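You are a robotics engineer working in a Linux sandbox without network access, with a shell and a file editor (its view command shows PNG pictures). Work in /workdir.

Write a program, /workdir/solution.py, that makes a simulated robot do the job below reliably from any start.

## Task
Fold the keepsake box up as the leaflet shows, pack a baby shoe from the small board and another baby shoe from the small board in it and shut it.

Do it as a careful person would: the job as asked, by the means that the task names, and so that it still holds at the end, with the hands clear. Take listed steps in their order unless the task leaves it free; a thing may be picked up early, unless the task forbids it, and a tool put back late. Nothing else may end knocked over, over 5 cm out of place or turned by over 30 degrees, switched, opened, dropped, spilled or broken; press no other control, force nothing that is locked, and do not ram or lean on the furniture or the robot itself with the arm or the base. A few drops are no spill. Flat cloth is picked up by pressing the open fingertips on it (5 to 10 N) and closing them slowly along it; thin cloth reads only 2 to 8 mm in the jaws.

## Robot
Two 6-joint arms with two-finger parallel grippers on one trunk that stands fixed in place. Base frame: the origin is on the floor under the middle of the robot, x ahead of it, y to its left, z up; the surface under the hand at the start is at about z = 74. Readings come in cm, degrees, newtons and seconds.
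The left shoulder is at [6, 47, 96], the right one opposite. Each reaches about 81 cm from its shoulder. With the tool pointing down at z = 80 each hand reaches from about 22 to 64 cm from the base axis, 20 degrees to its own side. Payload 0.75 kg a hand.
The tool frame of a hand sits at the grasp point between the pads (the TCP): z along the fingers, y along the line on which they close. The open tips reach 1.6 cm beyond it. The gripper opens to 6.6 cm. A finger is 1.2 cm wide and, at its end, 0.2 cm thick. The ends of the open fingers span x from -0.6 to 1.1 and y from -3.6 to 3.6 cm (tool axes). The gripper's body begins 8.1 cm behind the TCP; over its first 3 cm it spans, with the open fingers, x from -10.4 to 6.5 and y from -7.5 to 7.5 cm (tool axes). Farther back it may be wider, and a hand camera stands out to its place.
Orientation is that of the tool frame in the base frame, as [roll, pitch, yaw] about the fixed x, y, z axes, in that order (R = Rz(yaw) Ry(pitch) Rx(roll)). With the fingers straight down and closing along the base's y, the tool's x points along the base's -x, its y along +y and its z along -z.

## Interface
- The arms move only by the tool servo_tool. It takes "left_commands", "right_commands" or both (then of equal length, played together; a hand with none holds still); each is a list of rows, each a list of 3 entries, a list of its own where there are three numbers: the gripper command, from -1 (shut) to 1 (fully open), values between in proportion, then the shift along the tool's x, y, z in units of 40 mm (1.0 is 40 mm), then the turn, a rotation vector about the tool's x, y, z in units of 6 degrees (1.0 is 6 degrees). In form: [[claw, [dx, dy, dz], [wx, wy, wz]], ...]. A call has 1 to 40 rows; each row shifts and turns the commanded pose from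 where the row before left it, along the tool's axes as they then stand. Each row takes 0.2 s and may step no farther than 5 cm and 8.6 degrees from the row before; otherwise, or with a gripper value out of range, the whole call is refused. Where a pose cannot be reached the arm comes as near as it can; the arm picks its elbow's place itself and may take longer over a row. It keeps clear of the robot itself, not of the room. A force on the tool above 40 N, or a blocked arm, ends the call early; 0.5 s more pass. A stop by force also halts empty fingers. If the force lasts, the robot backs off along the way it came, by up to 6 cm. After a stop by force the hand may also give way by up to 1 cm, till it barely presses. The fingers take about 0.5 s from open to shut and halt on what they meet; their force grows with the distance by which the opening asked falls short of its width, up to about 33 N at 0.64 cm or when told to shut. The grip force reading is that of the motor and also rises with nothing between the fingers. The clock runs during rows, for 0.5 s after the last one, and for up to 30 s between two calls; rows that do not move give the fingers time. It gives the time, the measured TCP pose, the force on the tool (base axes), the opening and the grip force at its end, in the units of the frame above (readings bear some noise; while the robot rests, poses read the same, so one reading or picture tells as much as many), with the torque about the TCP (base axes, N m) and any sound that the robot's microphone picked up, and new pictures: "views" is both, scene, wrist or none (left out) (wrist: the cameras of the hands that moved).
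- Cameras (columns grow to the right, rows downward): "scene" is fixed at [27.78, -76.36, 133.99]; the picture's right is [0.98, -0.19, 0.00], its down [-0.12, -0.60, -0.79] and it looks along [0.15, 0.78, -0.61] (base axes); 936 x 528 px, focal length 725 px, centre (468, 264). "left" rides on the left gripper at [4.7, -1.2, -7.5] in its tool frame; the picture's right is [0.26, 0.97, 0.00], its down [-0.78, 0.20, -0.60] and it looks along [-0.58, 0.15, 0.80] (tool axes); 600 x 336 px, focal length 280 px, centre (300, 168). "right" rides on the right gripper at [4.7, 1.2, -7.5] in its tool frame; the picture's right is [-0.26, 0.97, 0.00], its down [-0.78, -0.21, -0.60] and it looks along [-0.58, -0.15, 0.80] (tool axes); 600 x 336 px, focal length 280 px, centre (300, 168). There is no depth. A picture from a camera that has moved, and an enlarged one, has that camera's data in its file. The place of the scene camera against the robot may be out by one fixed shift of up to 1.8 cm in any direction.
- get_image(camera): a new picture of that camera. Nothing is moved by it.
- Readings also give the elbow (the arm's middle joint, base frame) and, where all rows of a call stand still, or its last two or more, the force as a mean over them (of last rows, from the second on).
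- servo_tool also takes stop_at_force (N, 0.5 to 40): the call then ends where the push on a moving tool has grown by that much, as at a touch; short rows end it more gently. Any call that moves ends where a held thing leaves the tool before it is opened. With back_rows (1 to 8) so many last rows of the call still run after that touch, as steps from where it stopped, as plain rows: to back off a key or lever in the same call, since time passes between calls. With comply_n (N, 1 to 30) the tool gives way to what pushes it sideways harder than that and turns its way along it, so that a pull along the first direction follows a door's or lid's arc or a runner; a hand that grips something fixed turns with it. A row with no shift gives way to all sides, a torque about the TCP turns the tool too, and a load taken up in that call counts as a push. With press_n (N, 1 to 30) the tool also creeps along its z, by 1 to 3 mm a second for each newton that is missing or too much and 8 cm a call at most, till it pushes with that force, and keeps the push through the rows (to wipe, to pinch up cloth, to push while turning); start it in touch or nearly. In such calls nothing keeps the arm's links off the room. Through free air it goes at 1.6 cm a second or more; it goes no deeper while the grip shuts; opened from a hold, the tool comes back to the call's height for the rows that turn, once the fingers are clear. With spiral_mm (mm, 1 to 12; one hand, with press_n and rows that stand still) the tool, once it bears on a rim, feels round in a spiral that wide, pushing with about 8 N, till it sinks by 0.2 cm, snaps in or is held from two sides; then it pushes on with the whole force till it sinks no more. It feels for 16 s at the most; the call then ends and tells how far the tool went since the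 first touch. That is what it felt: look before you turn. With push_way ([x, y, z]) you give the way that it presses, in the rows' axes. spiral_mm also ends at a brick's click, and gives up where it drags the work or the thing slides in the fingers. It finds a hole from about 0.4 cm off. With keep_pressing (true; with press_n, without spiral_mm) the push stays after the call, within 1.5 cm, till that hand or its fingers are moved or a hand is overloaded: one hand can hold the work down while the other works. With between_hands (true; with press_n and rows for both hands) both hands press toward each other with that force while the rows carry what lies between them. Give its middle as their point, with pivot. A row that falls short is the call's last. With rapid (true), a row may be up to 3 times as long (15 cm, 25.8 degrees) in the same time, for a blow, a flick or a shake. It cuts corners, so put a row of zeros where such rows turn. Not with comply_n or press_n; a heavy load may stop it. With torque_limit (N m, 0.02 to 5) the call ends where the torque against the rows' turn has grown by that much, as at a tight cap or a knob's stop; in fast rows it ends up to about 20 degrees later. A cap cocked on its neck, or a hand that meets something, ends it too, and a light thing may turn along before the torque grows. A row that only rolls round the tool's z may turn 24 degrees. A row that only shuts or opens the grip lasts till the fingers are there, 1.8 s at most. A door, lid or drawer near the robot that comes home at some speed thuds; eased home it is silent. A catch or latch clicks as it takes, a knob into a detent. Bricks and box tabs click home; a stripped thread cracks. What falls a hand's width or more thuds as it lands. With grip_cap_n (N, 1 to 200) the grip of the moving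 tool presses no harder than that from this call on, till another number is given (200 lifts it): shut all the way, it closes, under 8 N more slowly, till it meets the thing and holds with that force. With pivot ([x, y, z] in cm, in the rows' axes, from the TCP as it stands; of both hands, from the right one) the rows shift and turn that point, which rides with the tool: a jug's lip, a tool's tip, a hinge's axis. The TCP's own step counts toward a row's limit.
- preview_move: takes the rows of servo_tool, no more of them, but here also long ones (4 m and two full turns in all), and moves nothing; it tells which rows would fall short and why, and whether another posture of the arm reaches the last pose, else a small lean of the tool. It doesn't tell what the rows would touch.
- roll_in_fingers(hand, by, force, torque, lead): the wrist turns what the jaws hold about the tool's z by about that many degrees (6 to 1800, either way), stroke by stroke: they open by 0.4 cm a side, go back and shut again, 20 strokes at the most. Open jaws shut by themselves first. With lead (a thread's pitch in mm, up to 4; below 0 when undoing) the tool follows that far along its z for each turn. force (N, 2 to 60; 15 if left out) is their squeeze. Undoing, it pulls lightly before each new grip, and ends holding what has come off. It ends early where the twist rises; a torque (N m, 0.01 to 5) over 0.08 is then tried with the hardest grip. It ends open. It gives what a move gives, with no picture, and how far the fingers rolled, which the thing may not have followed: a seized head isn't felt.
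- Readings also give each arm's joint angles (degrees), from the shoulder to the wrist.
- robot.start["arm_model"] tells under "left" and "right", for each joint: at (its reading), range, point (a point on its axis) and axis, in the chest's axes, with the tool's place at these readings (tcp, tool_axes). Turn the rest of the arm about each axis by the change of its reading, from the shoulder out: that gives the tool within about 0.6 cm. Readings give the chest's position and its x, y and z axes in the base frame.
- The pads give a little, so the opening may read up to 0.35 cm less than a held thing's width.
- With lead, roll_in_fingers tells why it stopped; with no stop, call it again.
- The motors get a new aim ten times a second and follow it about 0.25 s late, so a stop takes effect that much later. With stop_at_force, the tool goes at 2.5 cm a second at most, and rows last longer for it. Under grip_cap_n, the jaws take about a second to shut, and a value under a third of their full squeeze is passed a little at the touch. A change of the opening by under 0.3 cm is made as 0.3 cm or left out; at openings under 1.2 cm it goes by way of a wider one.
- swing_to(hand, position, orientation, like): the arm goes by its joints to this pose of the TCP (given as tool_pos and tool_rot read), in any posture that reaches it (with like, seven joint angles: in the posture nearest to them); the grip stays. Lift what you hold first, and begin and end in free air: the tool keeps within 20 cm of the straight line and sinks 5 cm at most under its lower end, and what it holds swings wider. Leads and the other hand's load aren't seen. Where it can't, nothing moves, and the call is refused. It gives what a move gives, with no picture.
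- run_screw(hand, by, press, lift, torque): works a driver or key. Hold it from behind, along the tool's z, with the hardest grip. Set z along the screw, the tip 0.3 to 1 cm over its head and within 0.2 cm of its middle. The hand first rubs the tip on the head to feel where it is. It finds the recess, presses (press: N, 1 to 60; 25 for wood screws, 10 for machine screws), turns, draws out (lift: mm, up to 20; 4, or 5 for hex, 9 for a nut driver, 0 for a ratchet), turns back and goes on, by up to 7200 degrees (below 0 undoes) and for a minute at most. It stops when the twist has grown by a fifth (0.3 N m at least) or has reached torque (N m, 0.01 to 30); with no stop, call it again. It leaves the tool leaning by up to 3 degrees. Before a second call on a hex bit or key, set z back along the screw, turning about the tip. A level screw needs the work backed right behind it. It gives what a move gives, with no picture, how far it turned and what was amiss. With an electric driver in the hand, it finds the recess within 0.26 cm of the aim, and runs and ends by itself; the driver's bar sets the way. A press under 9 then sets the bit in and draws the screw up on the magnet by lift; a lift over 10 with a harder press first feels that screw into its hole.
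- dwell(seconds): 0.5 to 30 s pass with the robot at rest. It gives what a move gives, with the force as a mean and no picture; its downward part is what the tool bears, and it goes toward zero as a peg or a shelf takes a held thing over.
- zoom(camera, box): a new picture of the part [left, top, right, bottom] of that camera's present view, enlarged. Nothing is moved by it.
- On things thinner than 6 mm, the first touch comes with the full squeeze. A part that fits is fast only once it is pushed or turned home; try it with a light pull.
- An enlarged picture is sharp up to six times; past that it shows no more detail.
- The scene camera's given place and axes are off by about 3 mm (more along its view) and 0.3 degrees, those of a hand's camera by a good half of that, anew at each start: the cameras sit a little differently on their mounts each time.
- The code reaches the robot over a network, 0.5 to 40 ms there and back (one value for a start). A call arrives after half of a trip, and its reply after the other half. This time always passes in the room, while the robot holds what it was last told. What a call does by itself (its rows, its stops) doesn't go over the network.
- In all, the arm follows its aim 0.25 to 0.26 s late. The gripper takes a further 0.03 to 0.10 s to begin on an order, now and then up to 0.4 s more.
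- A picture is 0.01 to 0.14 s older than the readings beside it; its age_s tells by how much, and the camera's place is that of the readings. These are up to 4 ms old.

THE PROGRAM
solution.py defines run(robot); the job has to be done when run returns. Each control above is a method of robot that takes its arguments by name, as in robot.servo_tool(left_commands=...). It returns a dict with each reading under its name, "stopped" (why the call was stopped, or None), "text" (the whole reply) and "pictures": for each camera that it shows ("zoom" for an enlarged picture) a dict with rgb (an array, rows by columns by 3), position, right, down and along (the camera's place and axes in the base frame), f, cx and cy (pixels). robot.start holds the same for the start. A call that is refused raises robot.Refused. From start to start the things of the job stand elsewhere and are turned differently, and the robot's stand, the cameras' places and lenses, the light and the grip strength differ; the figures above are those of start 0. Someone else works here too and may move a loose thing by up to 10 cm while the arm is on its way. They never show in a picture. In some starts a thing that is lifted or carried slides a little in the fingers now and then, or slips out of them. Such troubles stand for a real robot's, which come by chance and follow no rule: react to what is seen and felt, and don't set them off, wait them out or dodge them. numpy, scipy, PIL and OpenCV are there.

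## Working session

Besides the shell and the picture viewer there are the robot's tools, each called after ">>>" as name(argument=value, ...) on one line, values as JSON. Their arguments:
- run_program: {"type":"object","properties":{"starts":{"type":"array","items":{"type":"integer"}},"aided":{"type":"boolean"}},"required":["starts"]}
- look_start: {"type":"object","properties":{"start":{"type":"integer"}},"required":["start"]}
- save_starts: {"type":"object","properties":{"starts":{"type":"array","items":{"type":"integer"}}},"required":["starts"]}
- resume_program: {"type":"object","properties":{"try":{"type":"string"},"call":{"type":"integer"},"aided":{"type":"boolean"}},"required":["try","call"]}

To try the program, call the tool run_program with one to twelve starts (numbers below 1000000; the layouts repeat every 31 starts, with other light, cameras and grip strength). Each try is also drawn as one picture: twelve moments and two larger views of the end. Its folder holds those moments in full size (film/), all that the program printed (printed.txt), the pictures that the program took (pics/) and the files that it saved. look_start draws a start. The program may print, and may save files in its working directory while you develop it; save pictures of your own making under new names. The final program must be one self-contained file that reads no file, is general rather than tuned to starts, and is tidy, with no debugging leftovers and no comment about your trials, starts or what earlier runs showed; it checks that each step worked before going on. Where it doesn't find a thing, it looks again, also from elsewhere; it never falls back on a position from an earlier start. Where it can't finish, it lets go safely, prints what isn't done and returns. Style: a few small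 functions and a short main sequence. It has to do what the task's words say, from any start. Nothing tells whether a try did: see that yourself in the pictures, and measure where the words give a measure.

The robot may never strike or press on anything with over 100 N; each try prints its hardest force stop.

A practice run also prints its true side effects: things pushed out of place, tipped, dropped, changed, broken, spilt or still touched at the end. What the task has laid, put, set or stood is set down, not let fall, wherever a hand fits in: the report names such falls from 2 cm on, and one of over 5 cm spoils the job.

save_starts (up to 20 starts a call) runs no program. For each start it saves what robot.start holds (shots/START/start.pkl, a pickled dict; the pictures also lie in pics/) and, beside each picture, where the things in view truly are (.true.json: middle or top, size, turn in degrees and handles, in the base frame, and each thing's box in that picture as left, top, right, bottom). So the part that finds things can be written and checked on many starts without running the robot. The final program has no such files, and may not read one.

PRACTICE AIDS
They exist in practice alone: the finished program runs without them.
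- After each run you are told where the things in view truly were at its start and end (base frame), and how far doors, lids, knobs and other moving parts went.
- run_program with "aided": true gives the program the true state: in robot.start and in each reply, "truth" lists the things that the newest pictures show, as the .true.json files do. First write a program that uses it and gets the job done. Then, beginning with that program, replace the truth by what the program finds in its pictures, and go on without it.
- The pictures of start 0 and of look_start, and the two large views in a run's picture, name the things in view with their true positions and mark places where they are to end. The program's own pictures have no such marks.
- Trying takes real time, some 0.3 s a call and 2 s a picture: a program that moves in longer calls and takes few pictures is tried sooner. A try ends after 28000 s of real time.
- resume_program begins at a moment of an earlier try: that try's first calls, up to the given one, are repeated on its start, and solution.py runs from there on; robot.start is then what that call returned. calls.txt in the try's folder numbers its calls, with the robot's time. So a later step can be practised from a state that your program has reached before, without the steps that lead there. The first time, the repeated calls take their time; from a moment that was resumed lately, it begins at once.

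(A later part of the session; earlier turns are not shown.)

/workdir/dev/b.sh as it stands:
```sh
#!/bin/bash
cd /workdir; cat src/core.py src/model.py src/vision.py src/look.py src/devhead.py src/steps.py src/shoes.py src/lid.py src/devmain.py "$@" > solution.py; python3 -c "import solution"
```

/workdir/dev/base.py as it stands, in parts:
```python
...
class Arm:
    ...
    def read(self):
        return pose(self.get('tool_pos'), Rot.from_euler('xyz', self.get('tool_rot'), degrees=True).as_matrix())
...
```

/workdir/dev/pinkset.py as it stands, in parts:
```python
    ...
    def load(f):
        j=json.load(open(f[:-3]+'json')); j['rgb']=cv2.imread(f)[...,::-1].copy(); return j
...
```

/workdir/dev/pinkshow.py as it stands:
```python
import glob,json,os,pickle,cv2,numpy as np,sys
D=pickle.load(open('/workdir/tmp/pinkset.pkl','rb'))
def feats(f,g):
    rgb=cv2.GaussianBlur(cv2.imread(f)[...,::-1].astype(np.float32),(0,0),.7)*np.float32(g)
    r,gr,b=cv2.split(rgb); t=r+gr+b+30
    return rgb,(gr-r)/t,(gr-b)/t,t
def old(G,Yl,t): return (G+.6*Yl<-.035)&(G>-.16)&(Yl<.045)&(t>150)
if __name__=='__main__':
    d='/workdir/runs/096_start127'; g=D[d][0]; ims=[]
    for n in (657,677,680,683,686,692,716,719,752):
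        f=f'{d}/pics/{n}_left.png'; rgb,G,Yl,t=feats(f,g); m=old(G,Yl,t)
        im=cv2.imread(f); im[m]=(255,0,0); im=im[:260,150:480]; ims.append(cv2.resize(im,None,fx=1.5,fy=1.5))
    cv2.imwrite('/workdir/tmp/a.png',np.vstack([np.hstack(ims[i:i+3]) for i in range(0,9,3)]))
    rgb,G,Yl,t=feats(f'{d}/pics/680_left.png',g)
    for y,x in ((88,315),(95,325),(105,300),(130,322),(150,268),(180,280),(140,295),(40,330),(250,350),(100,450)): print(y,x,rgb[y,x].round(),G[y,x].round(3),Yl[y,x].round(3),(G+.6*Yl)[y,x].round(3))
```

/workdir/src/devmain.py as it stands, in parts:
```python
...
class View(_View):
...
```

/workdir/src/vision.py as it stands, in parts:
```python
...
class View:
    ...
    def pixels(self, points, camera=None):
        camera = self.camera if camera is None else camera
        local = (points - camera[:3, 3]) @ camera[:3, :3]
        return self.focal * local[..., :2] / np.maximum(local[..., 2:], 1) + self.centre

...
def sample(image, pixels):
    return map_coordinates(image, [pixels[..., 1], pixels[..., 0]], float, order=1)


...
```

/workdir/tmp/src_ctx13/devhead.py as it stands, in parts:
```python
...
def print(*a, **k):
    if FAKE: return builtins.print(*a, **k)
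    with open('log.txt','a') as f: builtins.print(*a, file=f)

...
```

View /workdir/tmp/a.png

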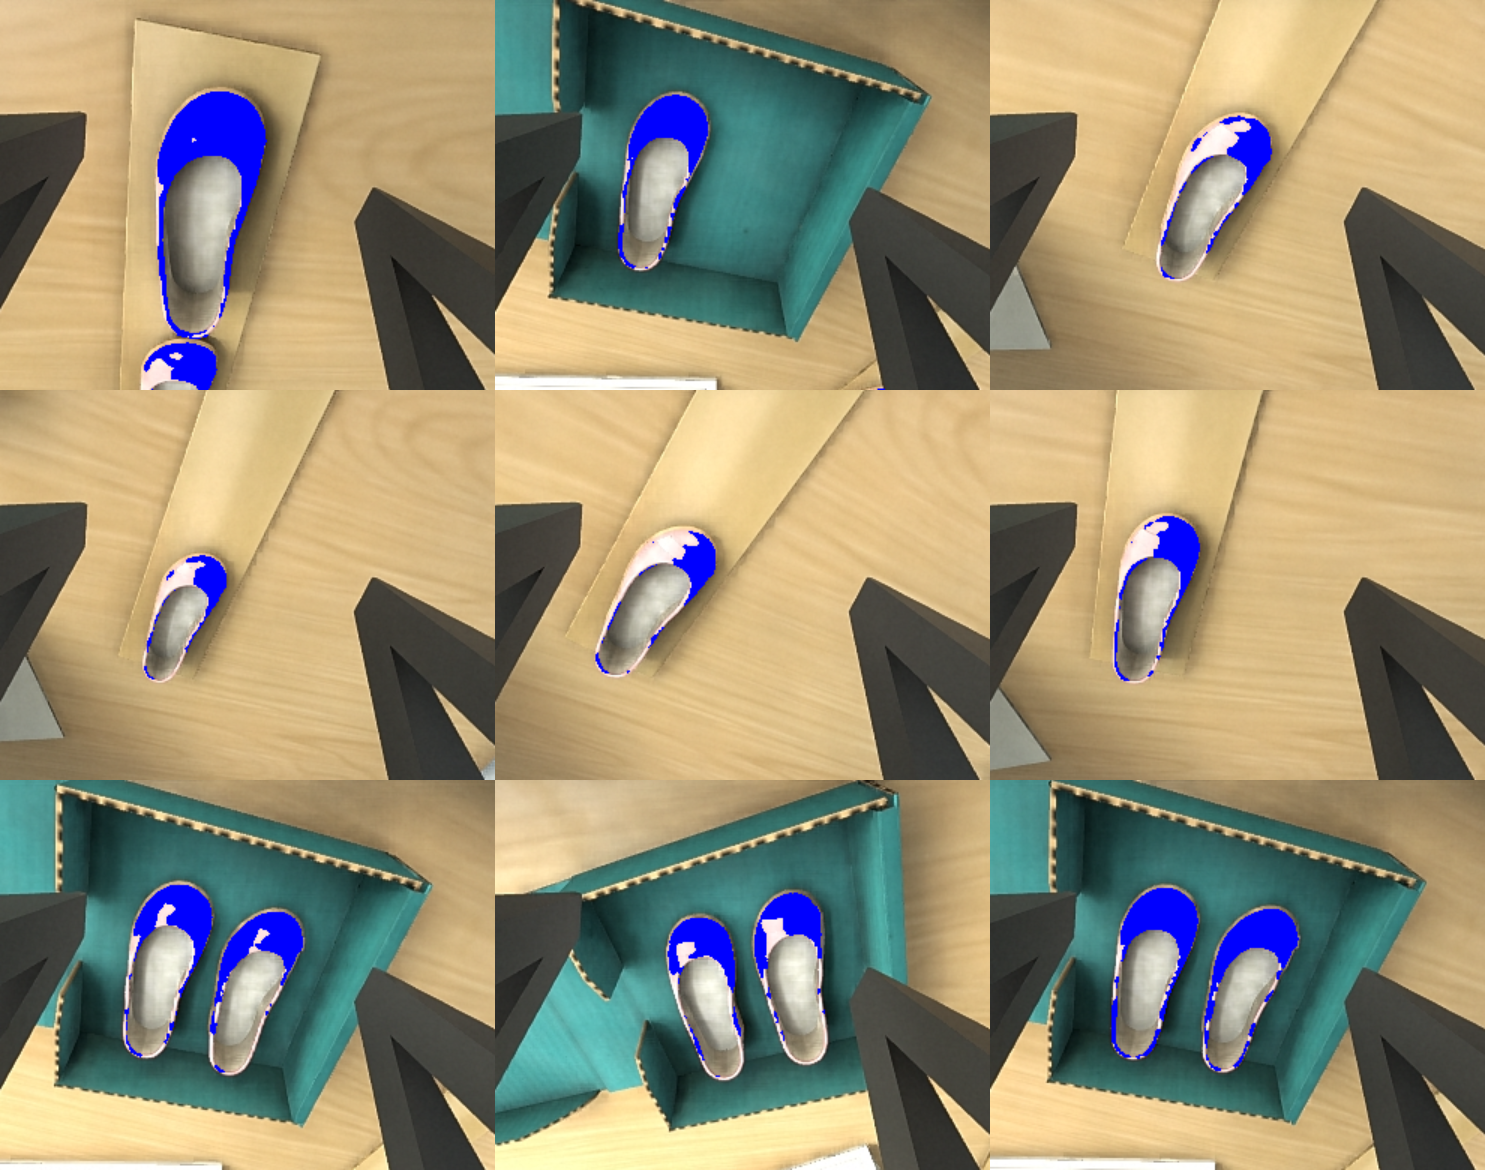

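```bash
cd /workdir && cat > dev/pinkeval.py <<'E'
import glob,json,os,pickle,cv2,numpy as np,sys
sys.path.insert(0,'/workdir/tmp'); sys.path.insert(0,'/workdir/dev'); import final_096 as S
from pinkshow import feats,old
D=pickle.load(open('/workdir/tmp/pinkset.pkl','rb'))
def two(th,k,yl=.045):
    def f(G,Yl,t):
        s=old(G,Yl,t); w=(G+.6*Yl<th)&(G>-.16)&(Yl<yl)&(t>150)
        return s|w&(cv2.dilate(s.astype(np.uint8),np.ones((k,k),np.uint8))>0)
    return f
def bright(th0,slope):
    def f(G,Yl,t): return (G+.6*Yl<np.interp(t,[450,700],[th0,slope]))&(G>-.16)&(Yl<.045)&(t>150)
    return f
def flat(th): return lambda G,Yl,t:(G+.6*Yl<th)&(G>-.16)&(Yl<.045)&(t>150)
V={'old':old,'two15':two(-.015,15),'two20':two(-.02,21),'bright':bright(-.035,-.015),'bright2':bright(-.028,-.012),'flat':flat(-.022)}
x,y=np.meshgrid(np.arange(15,70,.2),np.arange(-20,55,.2),indexing='ij'); P=np.stack([x,y,np.full(x.shape,S.SHOE_MIDDLE)],-1)
def comps(view,m):
    pink=(S.sample(m,view.pixels(P))>.5)&((P-view.camera[:3,3])@view.camera[:3,2]>2)
    pink=cv2.morphologyEx(pink.astype(np.uint8),cv2.MORPH_CLOSE,np.ones((5,5),np.uint8)); out=[]
    for o in cv2.findContours(pink,cv2.RETR_EXTERNAL,cv2.CHAIN_APPROX_NONE)[0]:
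        a=cv2.contourArea(cv2.convexHull(o))*.04
        if a>10:
            c,s,_=cv2.minAreaRect(o); out.append((c[1]*.2+15,c[0]*.2-20,max(s)*.2,min(s)*.2,P[o[:,0,1],o[:,0,0]]))
    return out
def job(a):
    f,g=a; j=json.load(open(f[:-3]+'json')); j['rgb']=cv2.imread(f)[...,::-1].copy(); v=S.View(j); _,G,Yl,t=feats(f,g)
    return f,g,{k:[c[:4] for c in comps(v,fn(G,Yl,t))] for k,fn in V.items()},j['position'],j['along']
if __name__=='__main__':
    from multiprocessing import Pool
    R=Pool(4).map(job,[(f,g) for d,(g,fs) in D.items() for f in fs]); pickle.dump(R,open('/workdir/tmp/pinkres.pkl','wb'))
    for k in V:
        C=np.array([c for r in R if r[4][0]>.3 for c in r[2][k]])
        print(k,len(C),'whole',((C[:,2]>9.5)&(C[:,2]<13)&(C[:,3]<6.5)).sum(),'short',(C[:,2]<=9.5).sum(),'long',((C[:,2]>=13)&(C[:,3]<7.5)).sum(),'wide',((C[:,2]>9.5)&(C[:,3]>=6.5)).sum())
E
nproc; time python3 dev/pinkeval.py
```

```text
2
old 406 whole 323 short 22 long 52 wide 11
two15 408 whole 332 short 9 long 56 wide 14
two20 407 whole 329 short 12 long 56 wide 12
bright 409 whole 332 short 15 long 53 wide 11
bright2 409 whole 333 short 12 long 55 wide 11
flat 407 whole 329 short 13 long 55 wide 12
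real	0m24.231s
user	0m38.459s
sys	0m8.820s
```

```bash
cd /workdir && cat > dev/pinkbad.py <<'E'
import sys,pickle,cv2,numpy as np,os
sys.path.insert(0,'/workdir/dev'); from pinkeval import *
R=pickle.load(open('/workdir/tmp/pinkres.pkl','rb')); k=sys.argv[1]; ims=[]
for f,g,res,p,a in R:
    if a[0]>.3 and any(c[2]<=9.5 or c[3]>=6.5 for c in res[k]):
        _,G,Yl,t=feats(f,g); im=cv2.imread(f); im[V[k](G,Yl,t)]=(0,255,255); im[old(G,Yl,t)]=(255,0,0); im=cv2.resize(im,(400,224))
        cv2.putText(im,f[-21:-9].replace('/pics','')+' '+' '.join(f'{c[2]:.0f}x{c[3]:.0f}' for c in res[k])+' | '+' '.join(f'{c[2]:.0f}x{c[3]:.0f}' for c in res['old']),(4,216),0,.5,(0,0,255),2); ims.append(im)
print(len(ims))
while len(ims)%4: ims.append(ims[0]*0)
cv2.imwrite('/workdir/tmp/a.png',np.vstack([np.hstack(ims[i:i+4]) for i in range(0,len(ims),4)]))
E
python3 dev/pinkbad.py two15
```

```text
22
```

View /workdir/tmp/a.png

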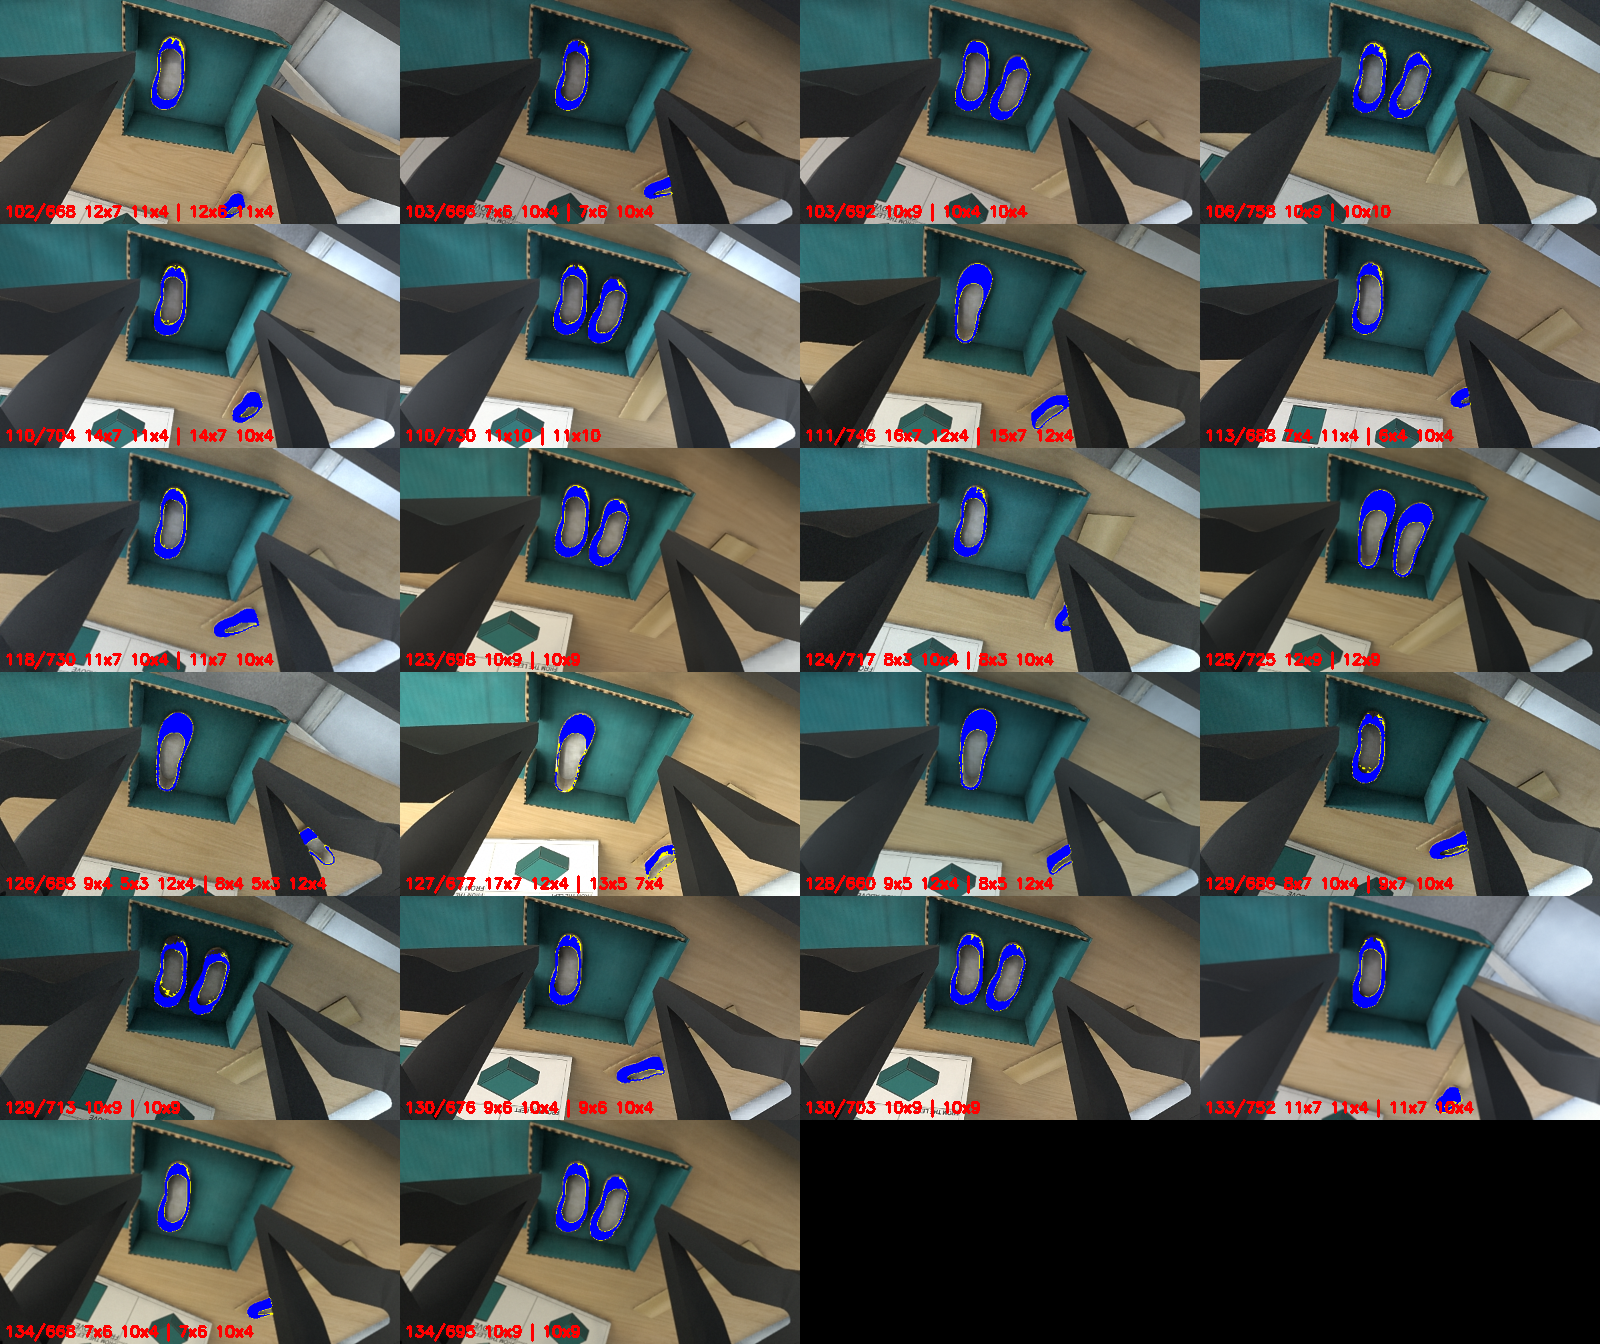

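```bash
cd /workdir && cat > dev/pinkeval2.py <<'E'
import sys,pickle,cv2,numpy as np,json
sys.path.insert(0,'/workdir/dev'); from pinkeval import *
V={'old':old,'15/15':two(-.015,15),'15/41':two(-.015,41),'10/41':two(-.01,41),'10/41/y3':two(-.01,41,.03),'05/41/y2':two(-.005,41,.02)}
R=pickle.load(open('/workdir/tmp/pinkres.pkl','rb'))
def tone(im,e):  # more exposure, with a soft shoulder
    u=im/255.; return 255*(1-(1-u)**e)
def job(r):
    f,g,res,p,a=r; ref=[c for c in res['two15'] if 9.5<c[2]<13 and c[3]<6.5]
    if a[0]<.3 or not ref or len(ref)!=len(res['two15']): return None
    j=json.load(open(f[:-3]+'json')); j['rgb']=cv2.imread(f)[...,::-1].copy(); v=S.View(j); out={}
    for e,cast in ((1,(1,1,1)),(1.4,(1,1,1)),(1,(.96,1,.96)),(1,(1.04,1,1.04))):
        rgb=tone(v.rgb,e).astype(np.float32)*np.float32(g)*np.float32(cast); r_,gr,b=cv2.split(rgb); t=r_+gr+b+30; G,Yl=(gr-r_)/t,(gr-b)/t
        for k,fn in V.items():
            C=comps(v,fn(G,Yl,t)); out[e,cast[0],k]=(sum(any(np.hypot(c[0]-q[0],c[1]-q[1])<.8 and abs(c[2]-q[2])<1.5 and abs(c[3]-q[3])<1.2 for c in C) for q in ref),len(ref),max(0,len(C)-len(ref)))
    return out
if __name__=='__main__':
    from multiprocessing import Pool
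    O=[o for o in Pool(2).map(job,R) if o]
    for k in O[0]: print(k,np.sum([o[k] for o in O],0))
E
time python3 dev/pinkeval2.py; grep -n "pink" src/*.py; cat src/shoes.py | grep -n "log(\|note(" ; cat src/devmain.py src/main.py
```

```text
(1, 1, 'old') [278 297   0]
(1, 1, '15/15') [297 297   0]
(1, 1, '15/41') [296 297   1]
(1, 1, '10/41') [289 297   2]
(1, 1, '10/41/y3') [290 297   2]
(1, 1, '05/41/y2') [287 297   1]
(1.4, 1, 'old') [270 297   2]
(1.4, 1, '15/15') [281 297   0]
(1.4, 1, '15/41') [285 297   0]
(1.4, 1, '10/41') [291 297   0]
(1.4, 1, '10/41/y3') [291 297   0]
(1.4, 1, '05/41/y2') [291 297   6]
(1, 0.96, 'old') [248 297   2]
(1, 0.96, '15/15') [274 297   1]
(1, 0.96, '15/41') [277 297   0]
(1, 0.96, '10/41') [280 297   0]
(1, 0.96, '10/41/y3') [280 297   0]
(1, 0.96, '05/41/y2') [276 297   0]
(1, 1.04, 'old') [295 297   1]
(1, 1.04, '15/15') [283 297  22]
(1, 1.04, '15/41') [279 297 111]
(1, 1.04, '10/41') [273 297 134]
(1, 1.04, '10/41/y3') [276 297 126]
(1, 1.04, '05/41/y2') [271 297 129]
src/shoes.py:22:    whole = sample(np.ones(view.pink.shape), view.pixels(beyond[None]))[0]
src/shoes.py:31:    pink = (sample(view.pink, view.pixels(points)) > .5) & ((points - view.camera[:3, 3]) @ view.camera[:3, 2] > 2)
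src/shoes.py:33:        pink &= (np.abs(u) > 7.5) | (np.abs(v - slot) > 3.1)
src/shoes.py:34:    pink = cv2.morphologyEx(pink.astype(np.uint8), cv2.MORPH_CLOSE, np.ones((5, 5), np.uint8))
src/shoes.py:35:    outlines = cv2.findContours(pink, cv2.RETR_EXTERNAL, cv2.CHAIN_APPROX_NONE)[0]
src/vision.py:26:        self.pink = (self.green + .6 * yellow < -.035) & (self.green > -.16) & (yellow < .045) & (total > 150)
75:    arm.to(G, step=1).to(pose(-1.4 * UP) @ G, width=5.5, step=.4).stay(load=-5 * UP, rows=3).go(); log('floor', arm, RIG[1], ['x'])
77:    arm.to(G, load=0, rows=3).go(); log('around', arm, RIG[1], ['x'])
78:    arm.to(G, width=0, rows=7).go(); log('grip', arm, RIG[1], ['x']); note(apply(arm.pose(), TIP) - apply(G, TIP), arm.reading('grasp_force'))
95:        log('carried', arm, box, ['x']); note(apply(arm.pose(), TIP) - apply(G, TIP), rig.robot.shoes)
114:            arm.stay(width=max(arm.reading('grip_width'), 3) + 1.3, rows=2).stay(rows=3).go(); log('open', arm, box, ['x'])
138:        stray[:] = shoes_in(view, box, filled); note('filled', filled)
def note(*a): print(f'#{RIG[0].robot.n}',*[round(x,2) if isinstance(x,float) else x for x in a])
_View=View
class View(_View):
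    def __init__(s,picture,arm=None):
        _View.__init__(s,picture,arm)
        s.raw=dict(picture,rgb=cv2.imencode('.jpg',picture['rgb'],[1,97])[1])
def keep(name,views,**k):
    pickle.dump(dict(k,views=[(v.raw,getattr(v,'arm',None) and v.arm.side,getattr(v,'joints',None)) for v in views],cal={a.side:(a.offsets,a.mount) for a in RIG[0].arms},gains={a.side:a.gains for a in RIG[0].arms},start={k:v for k,v in RIG[0].start.items() if k!='pictures'}),open(name+'.pkl','wb'))
_hv=hand_views
def hand_views(rig): return [] if FAKE==1 else _hv(rig)
_look=look
def look(rig,box,*names):
    if FAKE==1: return
    pred=(box.place.copy(),dict(box.angles)); err=None
    try: _look(rig,box,*names)
    except Failure as e: err=e
    views,edges=EDGES; t=rig.robot.known
    keep(f'look{rig.robot.n:04d}',views,pred=pred,truth=dict(t),names=names,got=(box.place.copy(),dict(box.angles)))
    note('look',sys._getframe(1+(sys._getframe(1).f_code.co_name=='confirm')).f_code.co_name,[sum(len(e[1]) for e in E) for E in edges],box.place,'moved',box.place-pred[0],'err',box.place-t.get('place',box.place),*[f"{n}:{pred[1][n]:.0f}>{box.angles[n]:.0f}({t.get(n,-1):.0f})" for n in names],*[f"!{n}:{a:.0f}({t[n]:.0f})" for n,a in box.angles.items() if n in t and n not in names and abs(a-t[n])>6])
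    if FAKE: box.place=pred[0]; box.angles.update(pred[1])
    if err: raise err
_find=find_box
def find_box(rig):
    box=spot_box(View(rig.start['pictures']['scene'])) if FAKE else _find(rig)
    RIG.append(box); return box
def setup(robot,angles=None,place=None):
    """Fresh start, or a resume with the calibration and state that the earlier try saved."""
    global FAKE
    robot=Counted(robot); resumed='scene' not in robot.start.get('pictures',{}) or robot.start['t']>0
    if resumed:
        D=pickle.load(open(open('/workdir/tmp/resume.txt').read().strip(),'rb'))
        robot.start=dict(D['start'],**robot.start); robot.n=int(open('/workdir/tmp/resume.txt').read().strip()[-8:-4])
    rig=Rig(robot); RIG[:]=[rig]
    if resumed:
        for a in rig.arms: a.offsets,a.mount=D['cal'][a.side]; a.gains=D['gains'][a.side]
        box=Box(D['got'][0]); box.angles.update(D['got'][1]); RIG.append(box); robot.known.update(D['truth'])
    else:
        box=find_box(rig)
        if FAKE and angles: box.angles.update(angles); box.place=np.array(place,float)
    return rig,box
_shoes_in=shoes_in
def shoes_in(view,box,filled):
    shoes=_shoes_in(view,box,filled)
    if RIG:
        rig=RIG[0]; keep(f'shoe{rig.robot.n:04d}', [view], got=(box.place, dict(box.angles)), truth=dict(rig.robot.known), shoes=rig.robot.shoes)
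        note('shoes', *[f"{m[:2]} {np.degrees(np.arctan(a[1] / a[0])):.0f} |" for m, a in shoes], 'true', rig.robot.shoes)
    return shoes


# ---------------------------------------------------------------- the job

def run(robot):
    rig, box = setup(robot)
    steps = {'fold the box': fold_box, 'pack the shoes': pack_shoes, 'shut the box': shut_lid}
    try:
        for name, step in list(steps.items()):
            step(rig, box); note('STAGE', name)
            del steps[name]
    except (Failure, robot.Refused) as trouble:
        part_hands(rig)
        print(f'Not done: {", ".join(steps)} ({trouble}).')
real	0m20.091s
user	0m32.810s
sys	0m3.531s
```

```bash
cd /workdir && python3 - <<'E'
s=open('dev/pinkeval2.py').read()
a=s.index("V={'old'"); b=s.index("R=pickle")
s=s[:a]+'''def seeded(th,e,k,tmin):
    def f(G,Yl,t):
        s=old(G,Yl,t); w=(G+.6*Yl<th)&(G>-.16)&(Yl<.045)&(t>tmin)
        near=cv2.dilate(cv2.erode(s.astype(np.uint8),np.ones((e,e),np.uint8)),np.ones((k,k),np.uint8))>0
        return s|w&near
    return f
def onlybright(th,tmin):
    return lambda G,Yl,t: old(G,Yl,t)|(G+.6*Yl<th)&(G>-.16)&(Yl<.045)&(t>tmin)
def lit(th,k,tmin):
    def f(G,Yl,t):
        s=old(G,Yl,t); w=(G+.6*Yl<th)&(G>-.16)&(Yl<.045)&(t>tmin)
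        return s|w&(cv2.dilate((s&(t>tmin)).astype(np.uint8),np.ones((k,k),np.uint8))>0)
    return f
V={'old':old,'s12/5/121/300':seeded(-.012,5,121,300),'s15/5/121/300':seeded(-.015,5,121,300),'s12/3/61/330':seeded(-.012,3,61,330),'lit12/31/330':lit(-.012,31,330),'lit15/21/330':lit(-.015,21,330),'lit12/31/400':lit(-.012,31,400)}
'''+s[b:]
open('dev/pinkeval2.py','w').write(s)
E
time python3 dev/pinkeval2.py
```

```text
(1, 1, 'old') [278 297   0]
(1, 1, 's12/5/121/300') [291 297   1]
(1, 1, 's15/5/121/300') [296 297   1]
(1, 1, 's12/3/61/330') [290 297   0]
(1, 1, 'lit12/31/330') [290 297   1]
(1, 1, 'lit15/21/330') [295 297   1]
(1, 1, 'lit12/31/400') [290 297   1]
(1.4, 1, 'old') [270 297   2]
(1.4, 1, 's12/5/121/300') [289 297   1]
(1.4, 1, 's15/5/121/300') [283 297   1]
(1.4, 1, 's12/3/61/330') [281 297   0]
(1.4, 1, 'lit12/31/330') [288 297   0]
(1.4, 1, 'lit15/21/330') [282 297   0]
(1.4, 1, 'lit12/31/400') [285 297   1]
(1, 0.96, 'old') [248 297   2]
(1, 0.96, 's12/5/121/300') [277 297   0]
(1, 0.96, 's15/5/121/300') [277 297   0]
(1, 0.96, 's12/3/61/330') [274 297   0]
(1, 0.96, 'lit12/31/330') [277 297   0]
(1, 0.96, 'lit15/21/330') [276 297   0]
(1, 0.96, 'lit12/31/400') [272 297   0]
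(1, 1.04, 'old') [295 297   1]
(1, 1.04, 's12/5/121/300') [286 297  39]
(1, 1.04, 's15/5/121/300') [286 297  18]
(1, 1.04, 's12/3/61/330') [286 297   8]
(1, 1.04, 'lit12/31/330') [286 297   2]
(1, 1.04, 'lit15/21/330') [286 297   1]
(1, 1.04, 'lit12/31/400') [287 297   1]
real	0m24.805s
user	0m38.336s
sys	0m5.743s
```

```bash
cd /workdir && cat > dev/pinkdiff.py <<'E'
import sys,pickle,cv2,numpy as np,json
sys.path.insert(0,'/workdir/dev'); from pinkeval2 import *
fn=lit(-.014,25,330); ims=[]
for f,g,res,p,a in R:
    if a[0]<.3: continue
    j=json.load(open(f[:-3]+'json')); j['rgb']=cv2.imread(f)[...,::-1].copy(); v=S.View(j); _,G,Yl,t=feats(f,g); m=fn(G,Yl,t); C=comps(v,m); O=res['old']
    if len(C)!=len(O) or not all(any(np.hypot(c[0]-q[0],c[1]-q[1])<.5 and abs(c[2]-q[2])<1 and abs(c[3]-q[3])<1 for c in C) for q in O):
        im=cv2.imread(f); im[m]=(0,255,255); im[old(G,Yl,t)]=(255,0,0); im=cv2.resize(im,(400,224))
        cv2.putText(im,f[-21:-9].replace('/pics','')+' '+' '.join(f'{c[2]:.0f}x{c[3]:.0f}' for c in C)+' | '+' '.join(f'{c[2]:.0f}x{c[3]:.0f}' for c in O),(4,216),0,.5,(0,0,255),2); ims.append(im)
print(len(ims))
while len(ims)%4: ims.append(ims[0]*0)
cv2.imwrite('/workdir/tmp/a.png',np.vstack([np.hstack(ims[i:i+4]) for i in range(0,len(ims),4)]))
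E
python3 dev/pinkdiff.py
```

```text
20
```

View /workdir/tmp/a.png

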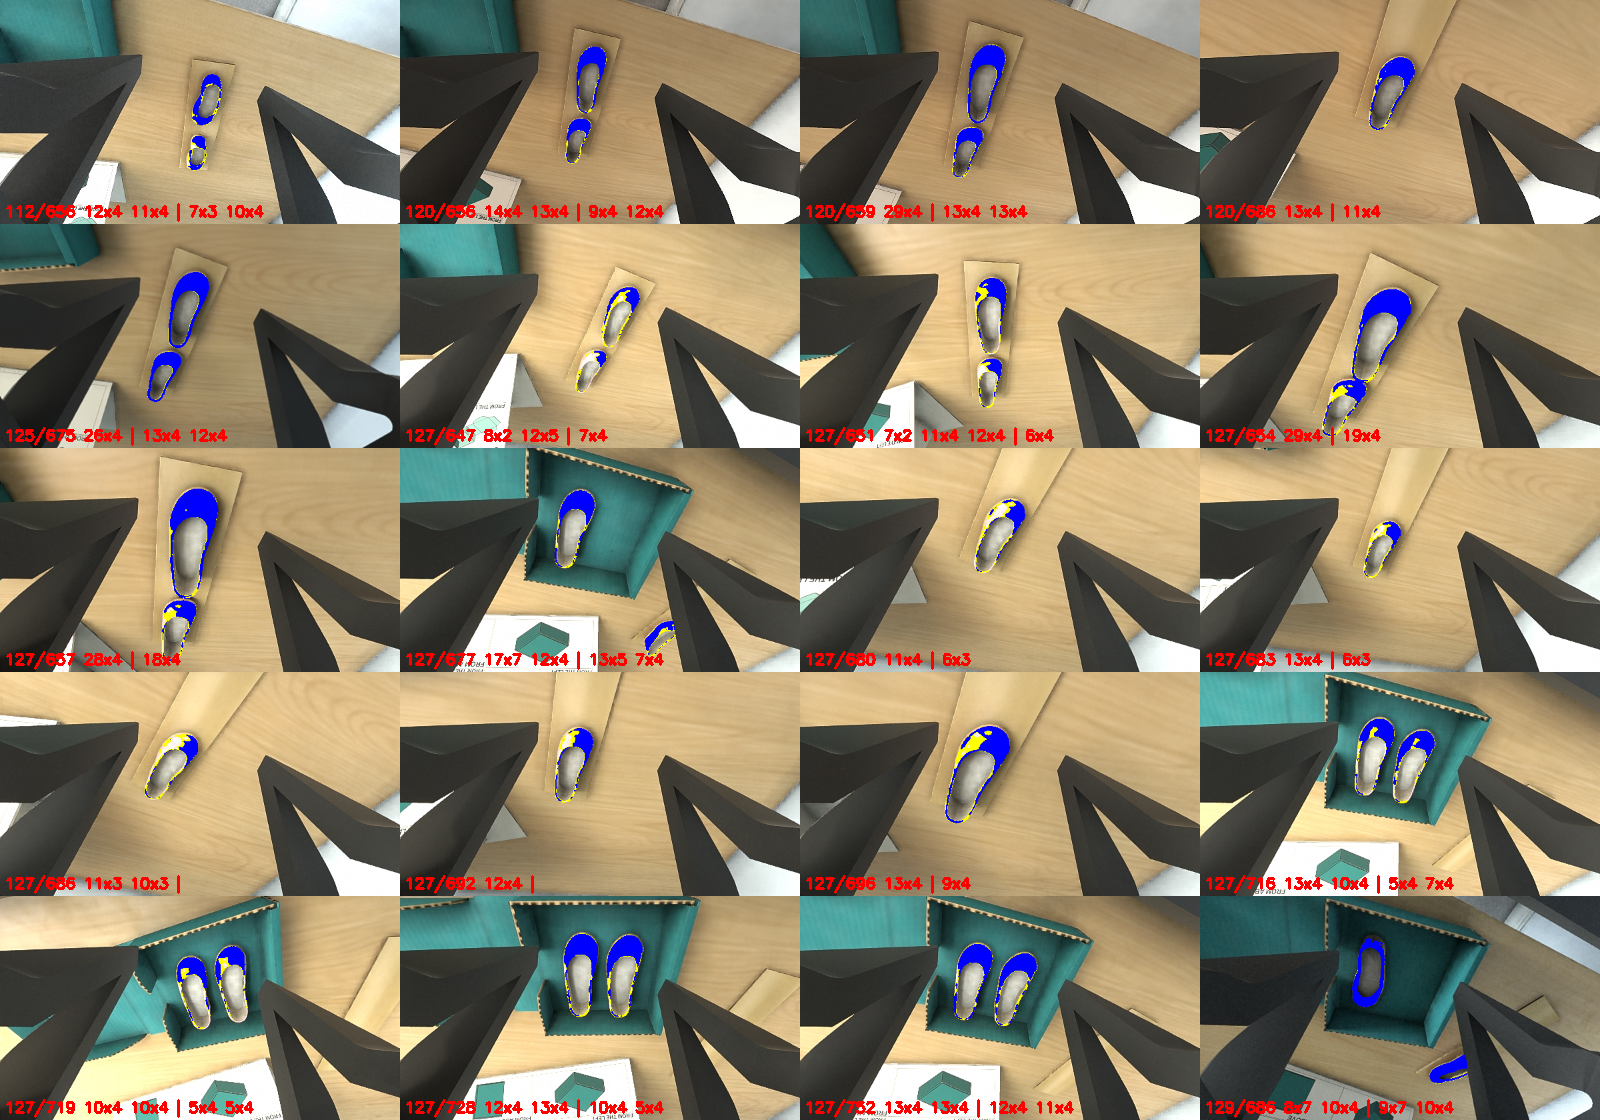

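```bash
cd /workdir && python3 - <<'E'
p='src/vision.py'; s=open(p).read()
old="        self.pink = (self.green + .6 * yellow < -.035) & (self.green > -.16) & (yellow < .045) & (total > 150)\n"
new='''        rosy = -(self.green + .6 * yellow) * ((self.green > -.16) & (yellow < .045) & (total > 150))
        lit = rosy * (total > 330)      # strong light bleaches a shoe, so pale pink counts beside clear pink
        self.pink = (rosy > .035) | (lit > .014) & (cv2.dilate(lit, np.ones((25, 25), np.uint8)) > .035)
'''
assert old in s; open(p,'w').write(s.replace(old,new))
E
python3 dev/final.py; diff solution.py tmp/final_096.py; bash dev/b.sh; sed -n 68,142p src/shoes.py
```

```text
undefined set() unused {None, '_', '__init__'} 1441 lines
387,389c387
<         rosy = -(self.green + .6 * yellow) * ((self.green > -.16) & (yellow < .045) & (total > 150))
<         lit = rosy * (total > 330)      # strong light bleaches a shoe, so pale pink counts beside clear pink
<         self.pink = (rosy > .035) | (lit > .014) & (cv2.dilate(lit, np.ones((25, 25), np.uint8)) > .035)
---
>         self.pink = (self.green + .6 * yellow < -.035) & (self.green > -.16) & (yellow < .045) & (total > 150)
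    raise Failure('no shoe was found')


def take_shoe(arm, G):
    """Feel with the open fingers for what a shoe stands on and grip it just above that; gives the pose of the grip."""
    arm.to(pose(3.5 * UP) @ G).go()
    arm.free = False
    arm.to(G, step=1).to(pose(-1.4 * UP) @ G, width=5.5, step=.4).stay(load=-5 * UP, rows=3).go(); log('floor', arm, RIG[1], ['x'])
    G = pose((arm.pose()[2, 3] + .5 - G[2, 3]) * UP) @ G
    arm.to(G, load=0, rows=3).go(); log('around', arm, RIG[1], ['x'])
    arm.to(G, width=0, rows=7).go(); log('grip', arm, RIG[1], ['x']); note(apply(arm.pose(), TIP) - apply(G, TIP), arm.reading('grasp_force'))
    return G


def put_shoe(rig, box, middle, axis, slot):
    """Take a shoe across its middle and set it down in a slot of the box."""
    arm = rig.left
    G, side = shoe_grip(arm, middle, axis)
    G = take_shoe(arm, G)
    in_hand = np.linalg.inv(pose(middle, np.column_stack([-side, np.cross(side, UP), UP]))) @ G

    def held():
        return arm.reading('grip_width') > 1.2 and arm.reading('grasp_force') > 5

    def carried(G, **how):
        if not (held() and arm.to(G, **how).go() and held()):
            raise Failure('the shoe is not in the jaws')
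        log('carried', arm, box, ['x']); note(apply(arm.pose(), TIP) - apply(G, TIP), rig.robot.shoes)

    def target(height):
        return box.frame() @ pose([0, slot, SHOE_MIDDLE - TABLE + height]) @ in_hand

    try:
        carried(pose(7.5 * UP) @ G, step=1.5)
        carried(target(7.4))
        look(rig, box)
        carried(target(7.1))
        carried(target(1.1), step=1.2)
        carried(target(-.2), step=.4)
    except Failure:
        arm.reset()
        if held():
            arm.shift((G[2, 3] + 8 - arm.goal()[2, 3]) * UP).to(pose(8 * UP) @ G).to(G, step=1).go()
        raise
    finally:
        if held():
            arm.stay(width=max(arm.reading('grip_width'), 3) + 1.3, rows=2).stay(rows=3).go(); log('open', arm, box, ['x'])
        withdraw(arm, 7).go()


def lies_in(view, box, slot, others):
    """Whether a picture shows a shoe lying straight in a slot."""
    B = box.frame()
    return any(np.all(np.abs(apply(np.linalg.inv(B), middle)[:2] - [0, slot]) < [2, 1.6]) and abs(axis @ B[:3, 0]) > .9
               for middle, axis in shoes_in(view, box, others))


def pack_shoes(rig, box):
    """Put shoes into the free slots of the box until a picture shows one in each."""
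    filled, stray = set(), []

    def action(_):
        move_box(rig, box, [33, 5, 6], 3)
        put_shoe(rig, box, *find_shoe(rig, box, filled, stray), min(SLOTS - filled))

    def done():
        stand_back(rig, box)
        view = overlook(rig, box.frame() @ tool([0, -1.5, 2], frame(-UP, -X)), 14)
        filled.add(min(SLOTS - filled))
        filled.difference_update([slot for slot in filled if not lies_in(view, box, slot, filled - {slot})])
        stray[:] = shoes_in(view, box, filled); note('filled', filled)
        return filled == SLOTS

    insist(rig, box, action, done, 'a shoe is not in the box', 12)
```

>>> run_program(starts=[145,127], aided=true)

```text
start 145: the program crashed; ended at 0 s after 0 calls; force stops 0; side effects: none; picture: runs/097_start145/film.png
truly, at the start (base frame, cm): keepsake box middle [46.2, -3.4, 74.1], turned -158.0 degrees; baby shoe middle [53.7, 28.5, 76.2], turned -75.0 degrees; keepsake box inside top [46.2, -3.5, 74.3], turned -158.0 degrees; baby shoe middle [40.0, 25.5, 76.2], turned -80.0 degrees; keepsake box right side middle [36.0, -7.4, 74.1], turned to -0.0 degrees (shut 90.0, open 0.0); keepsake box right front ear middle [32.1, 2.6, 74.1], turned to -0.0 degrees (shut 90.0, open 0.0); keepsake box front wall middle [42.2, 6.8, 74.1], turned to -0.0 degrees (shut 90.0, open 0.0); keepsake box right back ear middle [40.0, -17.4, 74.1], turned to 0.0 degrees (shut 90.0, open 0.0); small board middle [46.9, 27.0, 74.2], turned -78.0 degrees; keepsake box wall top middle [41.0, 9.7, 74.1], turned to -0.0 degrees (shut 90.0, open 0.0); keepsake box inner wall middle [39.9, 12.5, 74.1], turned to -0.0 degrees (shut 90.0, open 0.0); keepsake box back wall middle [50.2, -13.5, 74.1], turned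 to -0.0 degrees (shut 90.0, open 0.0); keepsake box left side middle [56.3, 0.6, 74.1], turned to -0.0 degrees (shut 90.0, open 0.0); keepsake box left front ear middle [52.4, 10.6, 74.1], turned to -0.0 degrees (shut 90.0, open 0.0); keepsake box right lid wing middle [45.0, -27.1, 74.1], turned to 0.0 degrees (shut 90.0, open 0.0); keepsake box left back ear middle [60.3, -9.4, 74.1], turned to 0.0 degrees (shut 90.0, open 0.0)
truly, at the end (base frame, cm): keepsake box middle [46.2, -3.4, 74.1], turned -158.0 degrees; baby shoe middle [53.7, 28.5, 76.2], turned -75.0 degrees; keepsake box inside top [46.2, -3.5, 74.3], turned -158.0 degrees; baby shoe middle [40.0, 25.5, 76.2], turned -80.0 degrees; keepsake box right side middle [36.0, -7.4, 74.1], turned to -0.0 degrees (shut 90.0, open 0.0); keepsake box right front ear middle [32.1, 2.6, 74.1], turned to -0.0 degrees (shut 90.0, open 0.0); keepsake box front wall middle [42.2, 6.8, 74.1], turned to -0.0 degrees (shut 90.0, open 0.0); keepsake box right back ear middle [40.0, -17.4, 74.1], turned to 0.0 degrees (shut 90.0, open 0.0); small board middle [46.9, 27.0, 74.2], turned -78.0 degrees; keepsake box wall top middle [41.0, 9.7, 74.1], turned to -0.0 degrees (shut 90.0, open 0.0); keepsake box inner wall middle [39.9, 12.5, 74.1], turned to -0.0 degrees (shut 90.0, open 0.0); keepsake box back wall middle [50.2, -13.5, 74.1], turned to -0.0 degrees (shut 90.0, open 0.0); keepsake box left side middle [56.3, 0.6, 74.1], turned to -0.0 degrees (shut 90.0, open 0.0); keepsake box left front ear middle [52.4, 10.6, 74.1], turned to -0.0 degrees (shut 90.0, open 0.0); keepsake box right lid wing middle [45.0, -27.1, 74.1], turned to 0.0 degrees (shut 90.0, open 0.0); keepsake box left back ear middle [60.3,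 -9.4, 74.1], turned to 0.0 degrees (shut 90.0, open 0.0)
truly, parts that move: keepsake box right side turns from 90 (shut) to 0 (open) degrees: -0 at the start, -0 to -0 on the way, -0 at the end; keepsake box right front ear turns from 90 (shut) to 0 (open) degrees: -0 at the start, -0 to -0 on the way, -0 at the end; keepsake box front wall turns from 90 (shut) to 0 (open) degrees: -0 at the start, -0 to -0 on the way, -0 at the end; keepsake box right back ear turns from 90 (shut) to 0 (open) degrees: 0 at the start, 0 to 0 on the way, 0 at the end; keepsake box wall top turns from 90 (shut) to 0 (open) degrees: -0 at the start, -0 to -0 on the way, -0 at the end; keepsake box inner wall turns from 90 (shut) to 0 (open) degrees: -0 at the start, -0 to -0 on the way, -0 at the end; keepsake box back wall turns from 90 (shut) to 0 (open) degrees: -0 at the start, -0 to -0 on the way, -0 at the end; keepsake box left side turns from 90 (shut) to 0 (open) degrees: -0 at the start, -0 to -0 on the way, -0 at the end
Traceback (most recent call last):
KeyError: 'run'

start 127: the program crashed; ended at 0 s after 0 calls; force stops 0; side effects: none; picture: runs/097_start127/film.png
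truly, at the start (base frame, cm): keepsake box middle [32.7, 6.4, 74.1], turned -179.0 degrees; baby shoe middle [50.8, 30.1, 76.2], turned 80.0 degrees; keepsake box inside top [32.7, 6.2, 74.3], turned -179.0 degrees; baby shoe middle [36.9, 32.0, 76.2], turned 85.0 degrees; keepsake box back wall middle [32.9, -4.5, 74.1], turned to -0.0 degrees (shut 90.0, open 0.0); keepsake box right side middle [21.8, 6.2, 74.1], turned to -0.0 degrees (shut 90.0, open 0.0); keepsake box right back ear middle [22.0, -4.5, 74.1], turned to 0.0 degrees (shut 90.0, open 0.0); small board middle [43.8, 31.0, 74.2], turned 82.0 degrees; keepsake box left side middle [43.7, 6.6, 74.1], turned to -0.0 degrees (shut 90.0, open 0.0); keepsake box left back ear middle [43.8, -4.2, 74.1], turned to 0.0 degrees (shut 90.0, open 0.0); keepsake box front wall middle [32.6, 17.3, 74.1], turned to -0.0 degrees (shut 90.0, open 0.0); keepsake box lid middle [33.1, -14.9, 74.1], turned to 0.0 degrees (shut 90.0, open 0.0); keepsake box right front ear middle [21.7, 17.0, 74.1], turned to -0.0 degrees (shut 90.0, open 0.0); keepsake box right lid wing middle [23.3, -15.4, 74.1], turned to 0.0 degrees (shut 90.0, open 0.0); keepsake box wall top middle [32.5, 20.4, 74.1], turned to -0.0 degrees (shut 90.0, open 0.0); keepsake box inner wall middle [32.4, 23.5, 74.1], turned to -0.0 degrees (shut 90.0, open 0.0)
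truly, at the end (base frame, cm): keepsake box middle [32.7, 6.4, 74.1], turned -179.0 degrees; baby shoe middle [50.8, 30.1, 76.2], turned 80.0 degrees; keepsake box inside top [32.7, 6.2, 74.3], turned -179.0 degrees; baby shoe middle [36.9, 32.0, 76.2], turned 85.0 degrees; keepsake box back wall middle [32.9, -4.5, 74.1], turned to -0.0 degrees (shut 90.0, open 0.0); keepsake box right side middle [21.8, 6.2, 74.1], turned to -0.0 degrees (shut 90.0, open 0.0); keepsake box right back ear middle [22.0, -4.5, 74.1], turned to 0.0 degrees (shut 90.0, open 0.0); small board middle [43.8, 31.0, 74.2], turned 82.0 degrees; keepsake box left side middle [43.7, 6.6, 74.1], turned to -0.0 degrees (shut 90.0, open 0.0); keepsake box left back ear middle [43.8, -4.2, 74.1], turned to 0.0 degrees (shut 90.0, open 0.0); keepsake box front wall middle [32.6, 17.3, 74.1], turned to -0.0 degrees (shut 90.0, open 0.0); keepsake box lid middle [33.1, -14.9, 74.1], turned to 0.0 degrees (shut 90.0, open 0.0); keepsake box right front ear middle [21.7, 17.0, 74.1], turned to -0.0 degrees (shut 90.0, open 0.0); keepsake box right lid wing middle [23.3, -15.4, 74.1], turned to 0.0 degrees (shut 90.0, open 0.0); keepsake box wall top middle [32.5, 20.4, 74.1], turned to -0.0 degrees (shut 90.0, open 0.0); keepsake box inner wall middle [32.4, 23.5, 74.1], turned to -0.0 degrees (shut 90.0, open 0.0)
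truly, parts that move: keepsake box back wall turns from 90 (shut) to 0 (open) degrees: -0 at the start, -0 to -0 on the way, -0 at the end; keepsake box right side turns from 90 (shut) to 0 (open) degrees: -0 at the start, -0 to -0 on the way, -0 at the end; keepsake box right back ear turns from 90 (shut) to 0 (open) degrees: 0 at the start, 0 to 0 on the way, 0 at the end; keepsake box left side turns from 90 (shut) to 0 (open) degrees: -0 at the start, -0 to -0 on the way, -0 at the end; keepsake box left back ear turns from 90 (shut) to 0 (open) degrees: 0 at the start, 0 to 0 on the way, 0 at the end; keepsake box front wall turns from 90 (shut) to 0 (open) degrees: -0 at the start, -0 to -0 on the way, -0 at the end; keepsake box lid turns from 90 (shut) to 0 (open) degrees: 0 at the start, 0 to 0 on the way, 0 at the end; keepsake box right front ear turns from 90 (shut) to 0 (open) degrees: -0 at the start, -0 to -0 on the way, -0 at the end
Traceback (most recent call last):
KeyError: 'run'
```

```bash
cd /workdir && bash dev/b.sh src/main.py && grep -n "^def run" solution.py
```

```text
1533:def run(robot):
```

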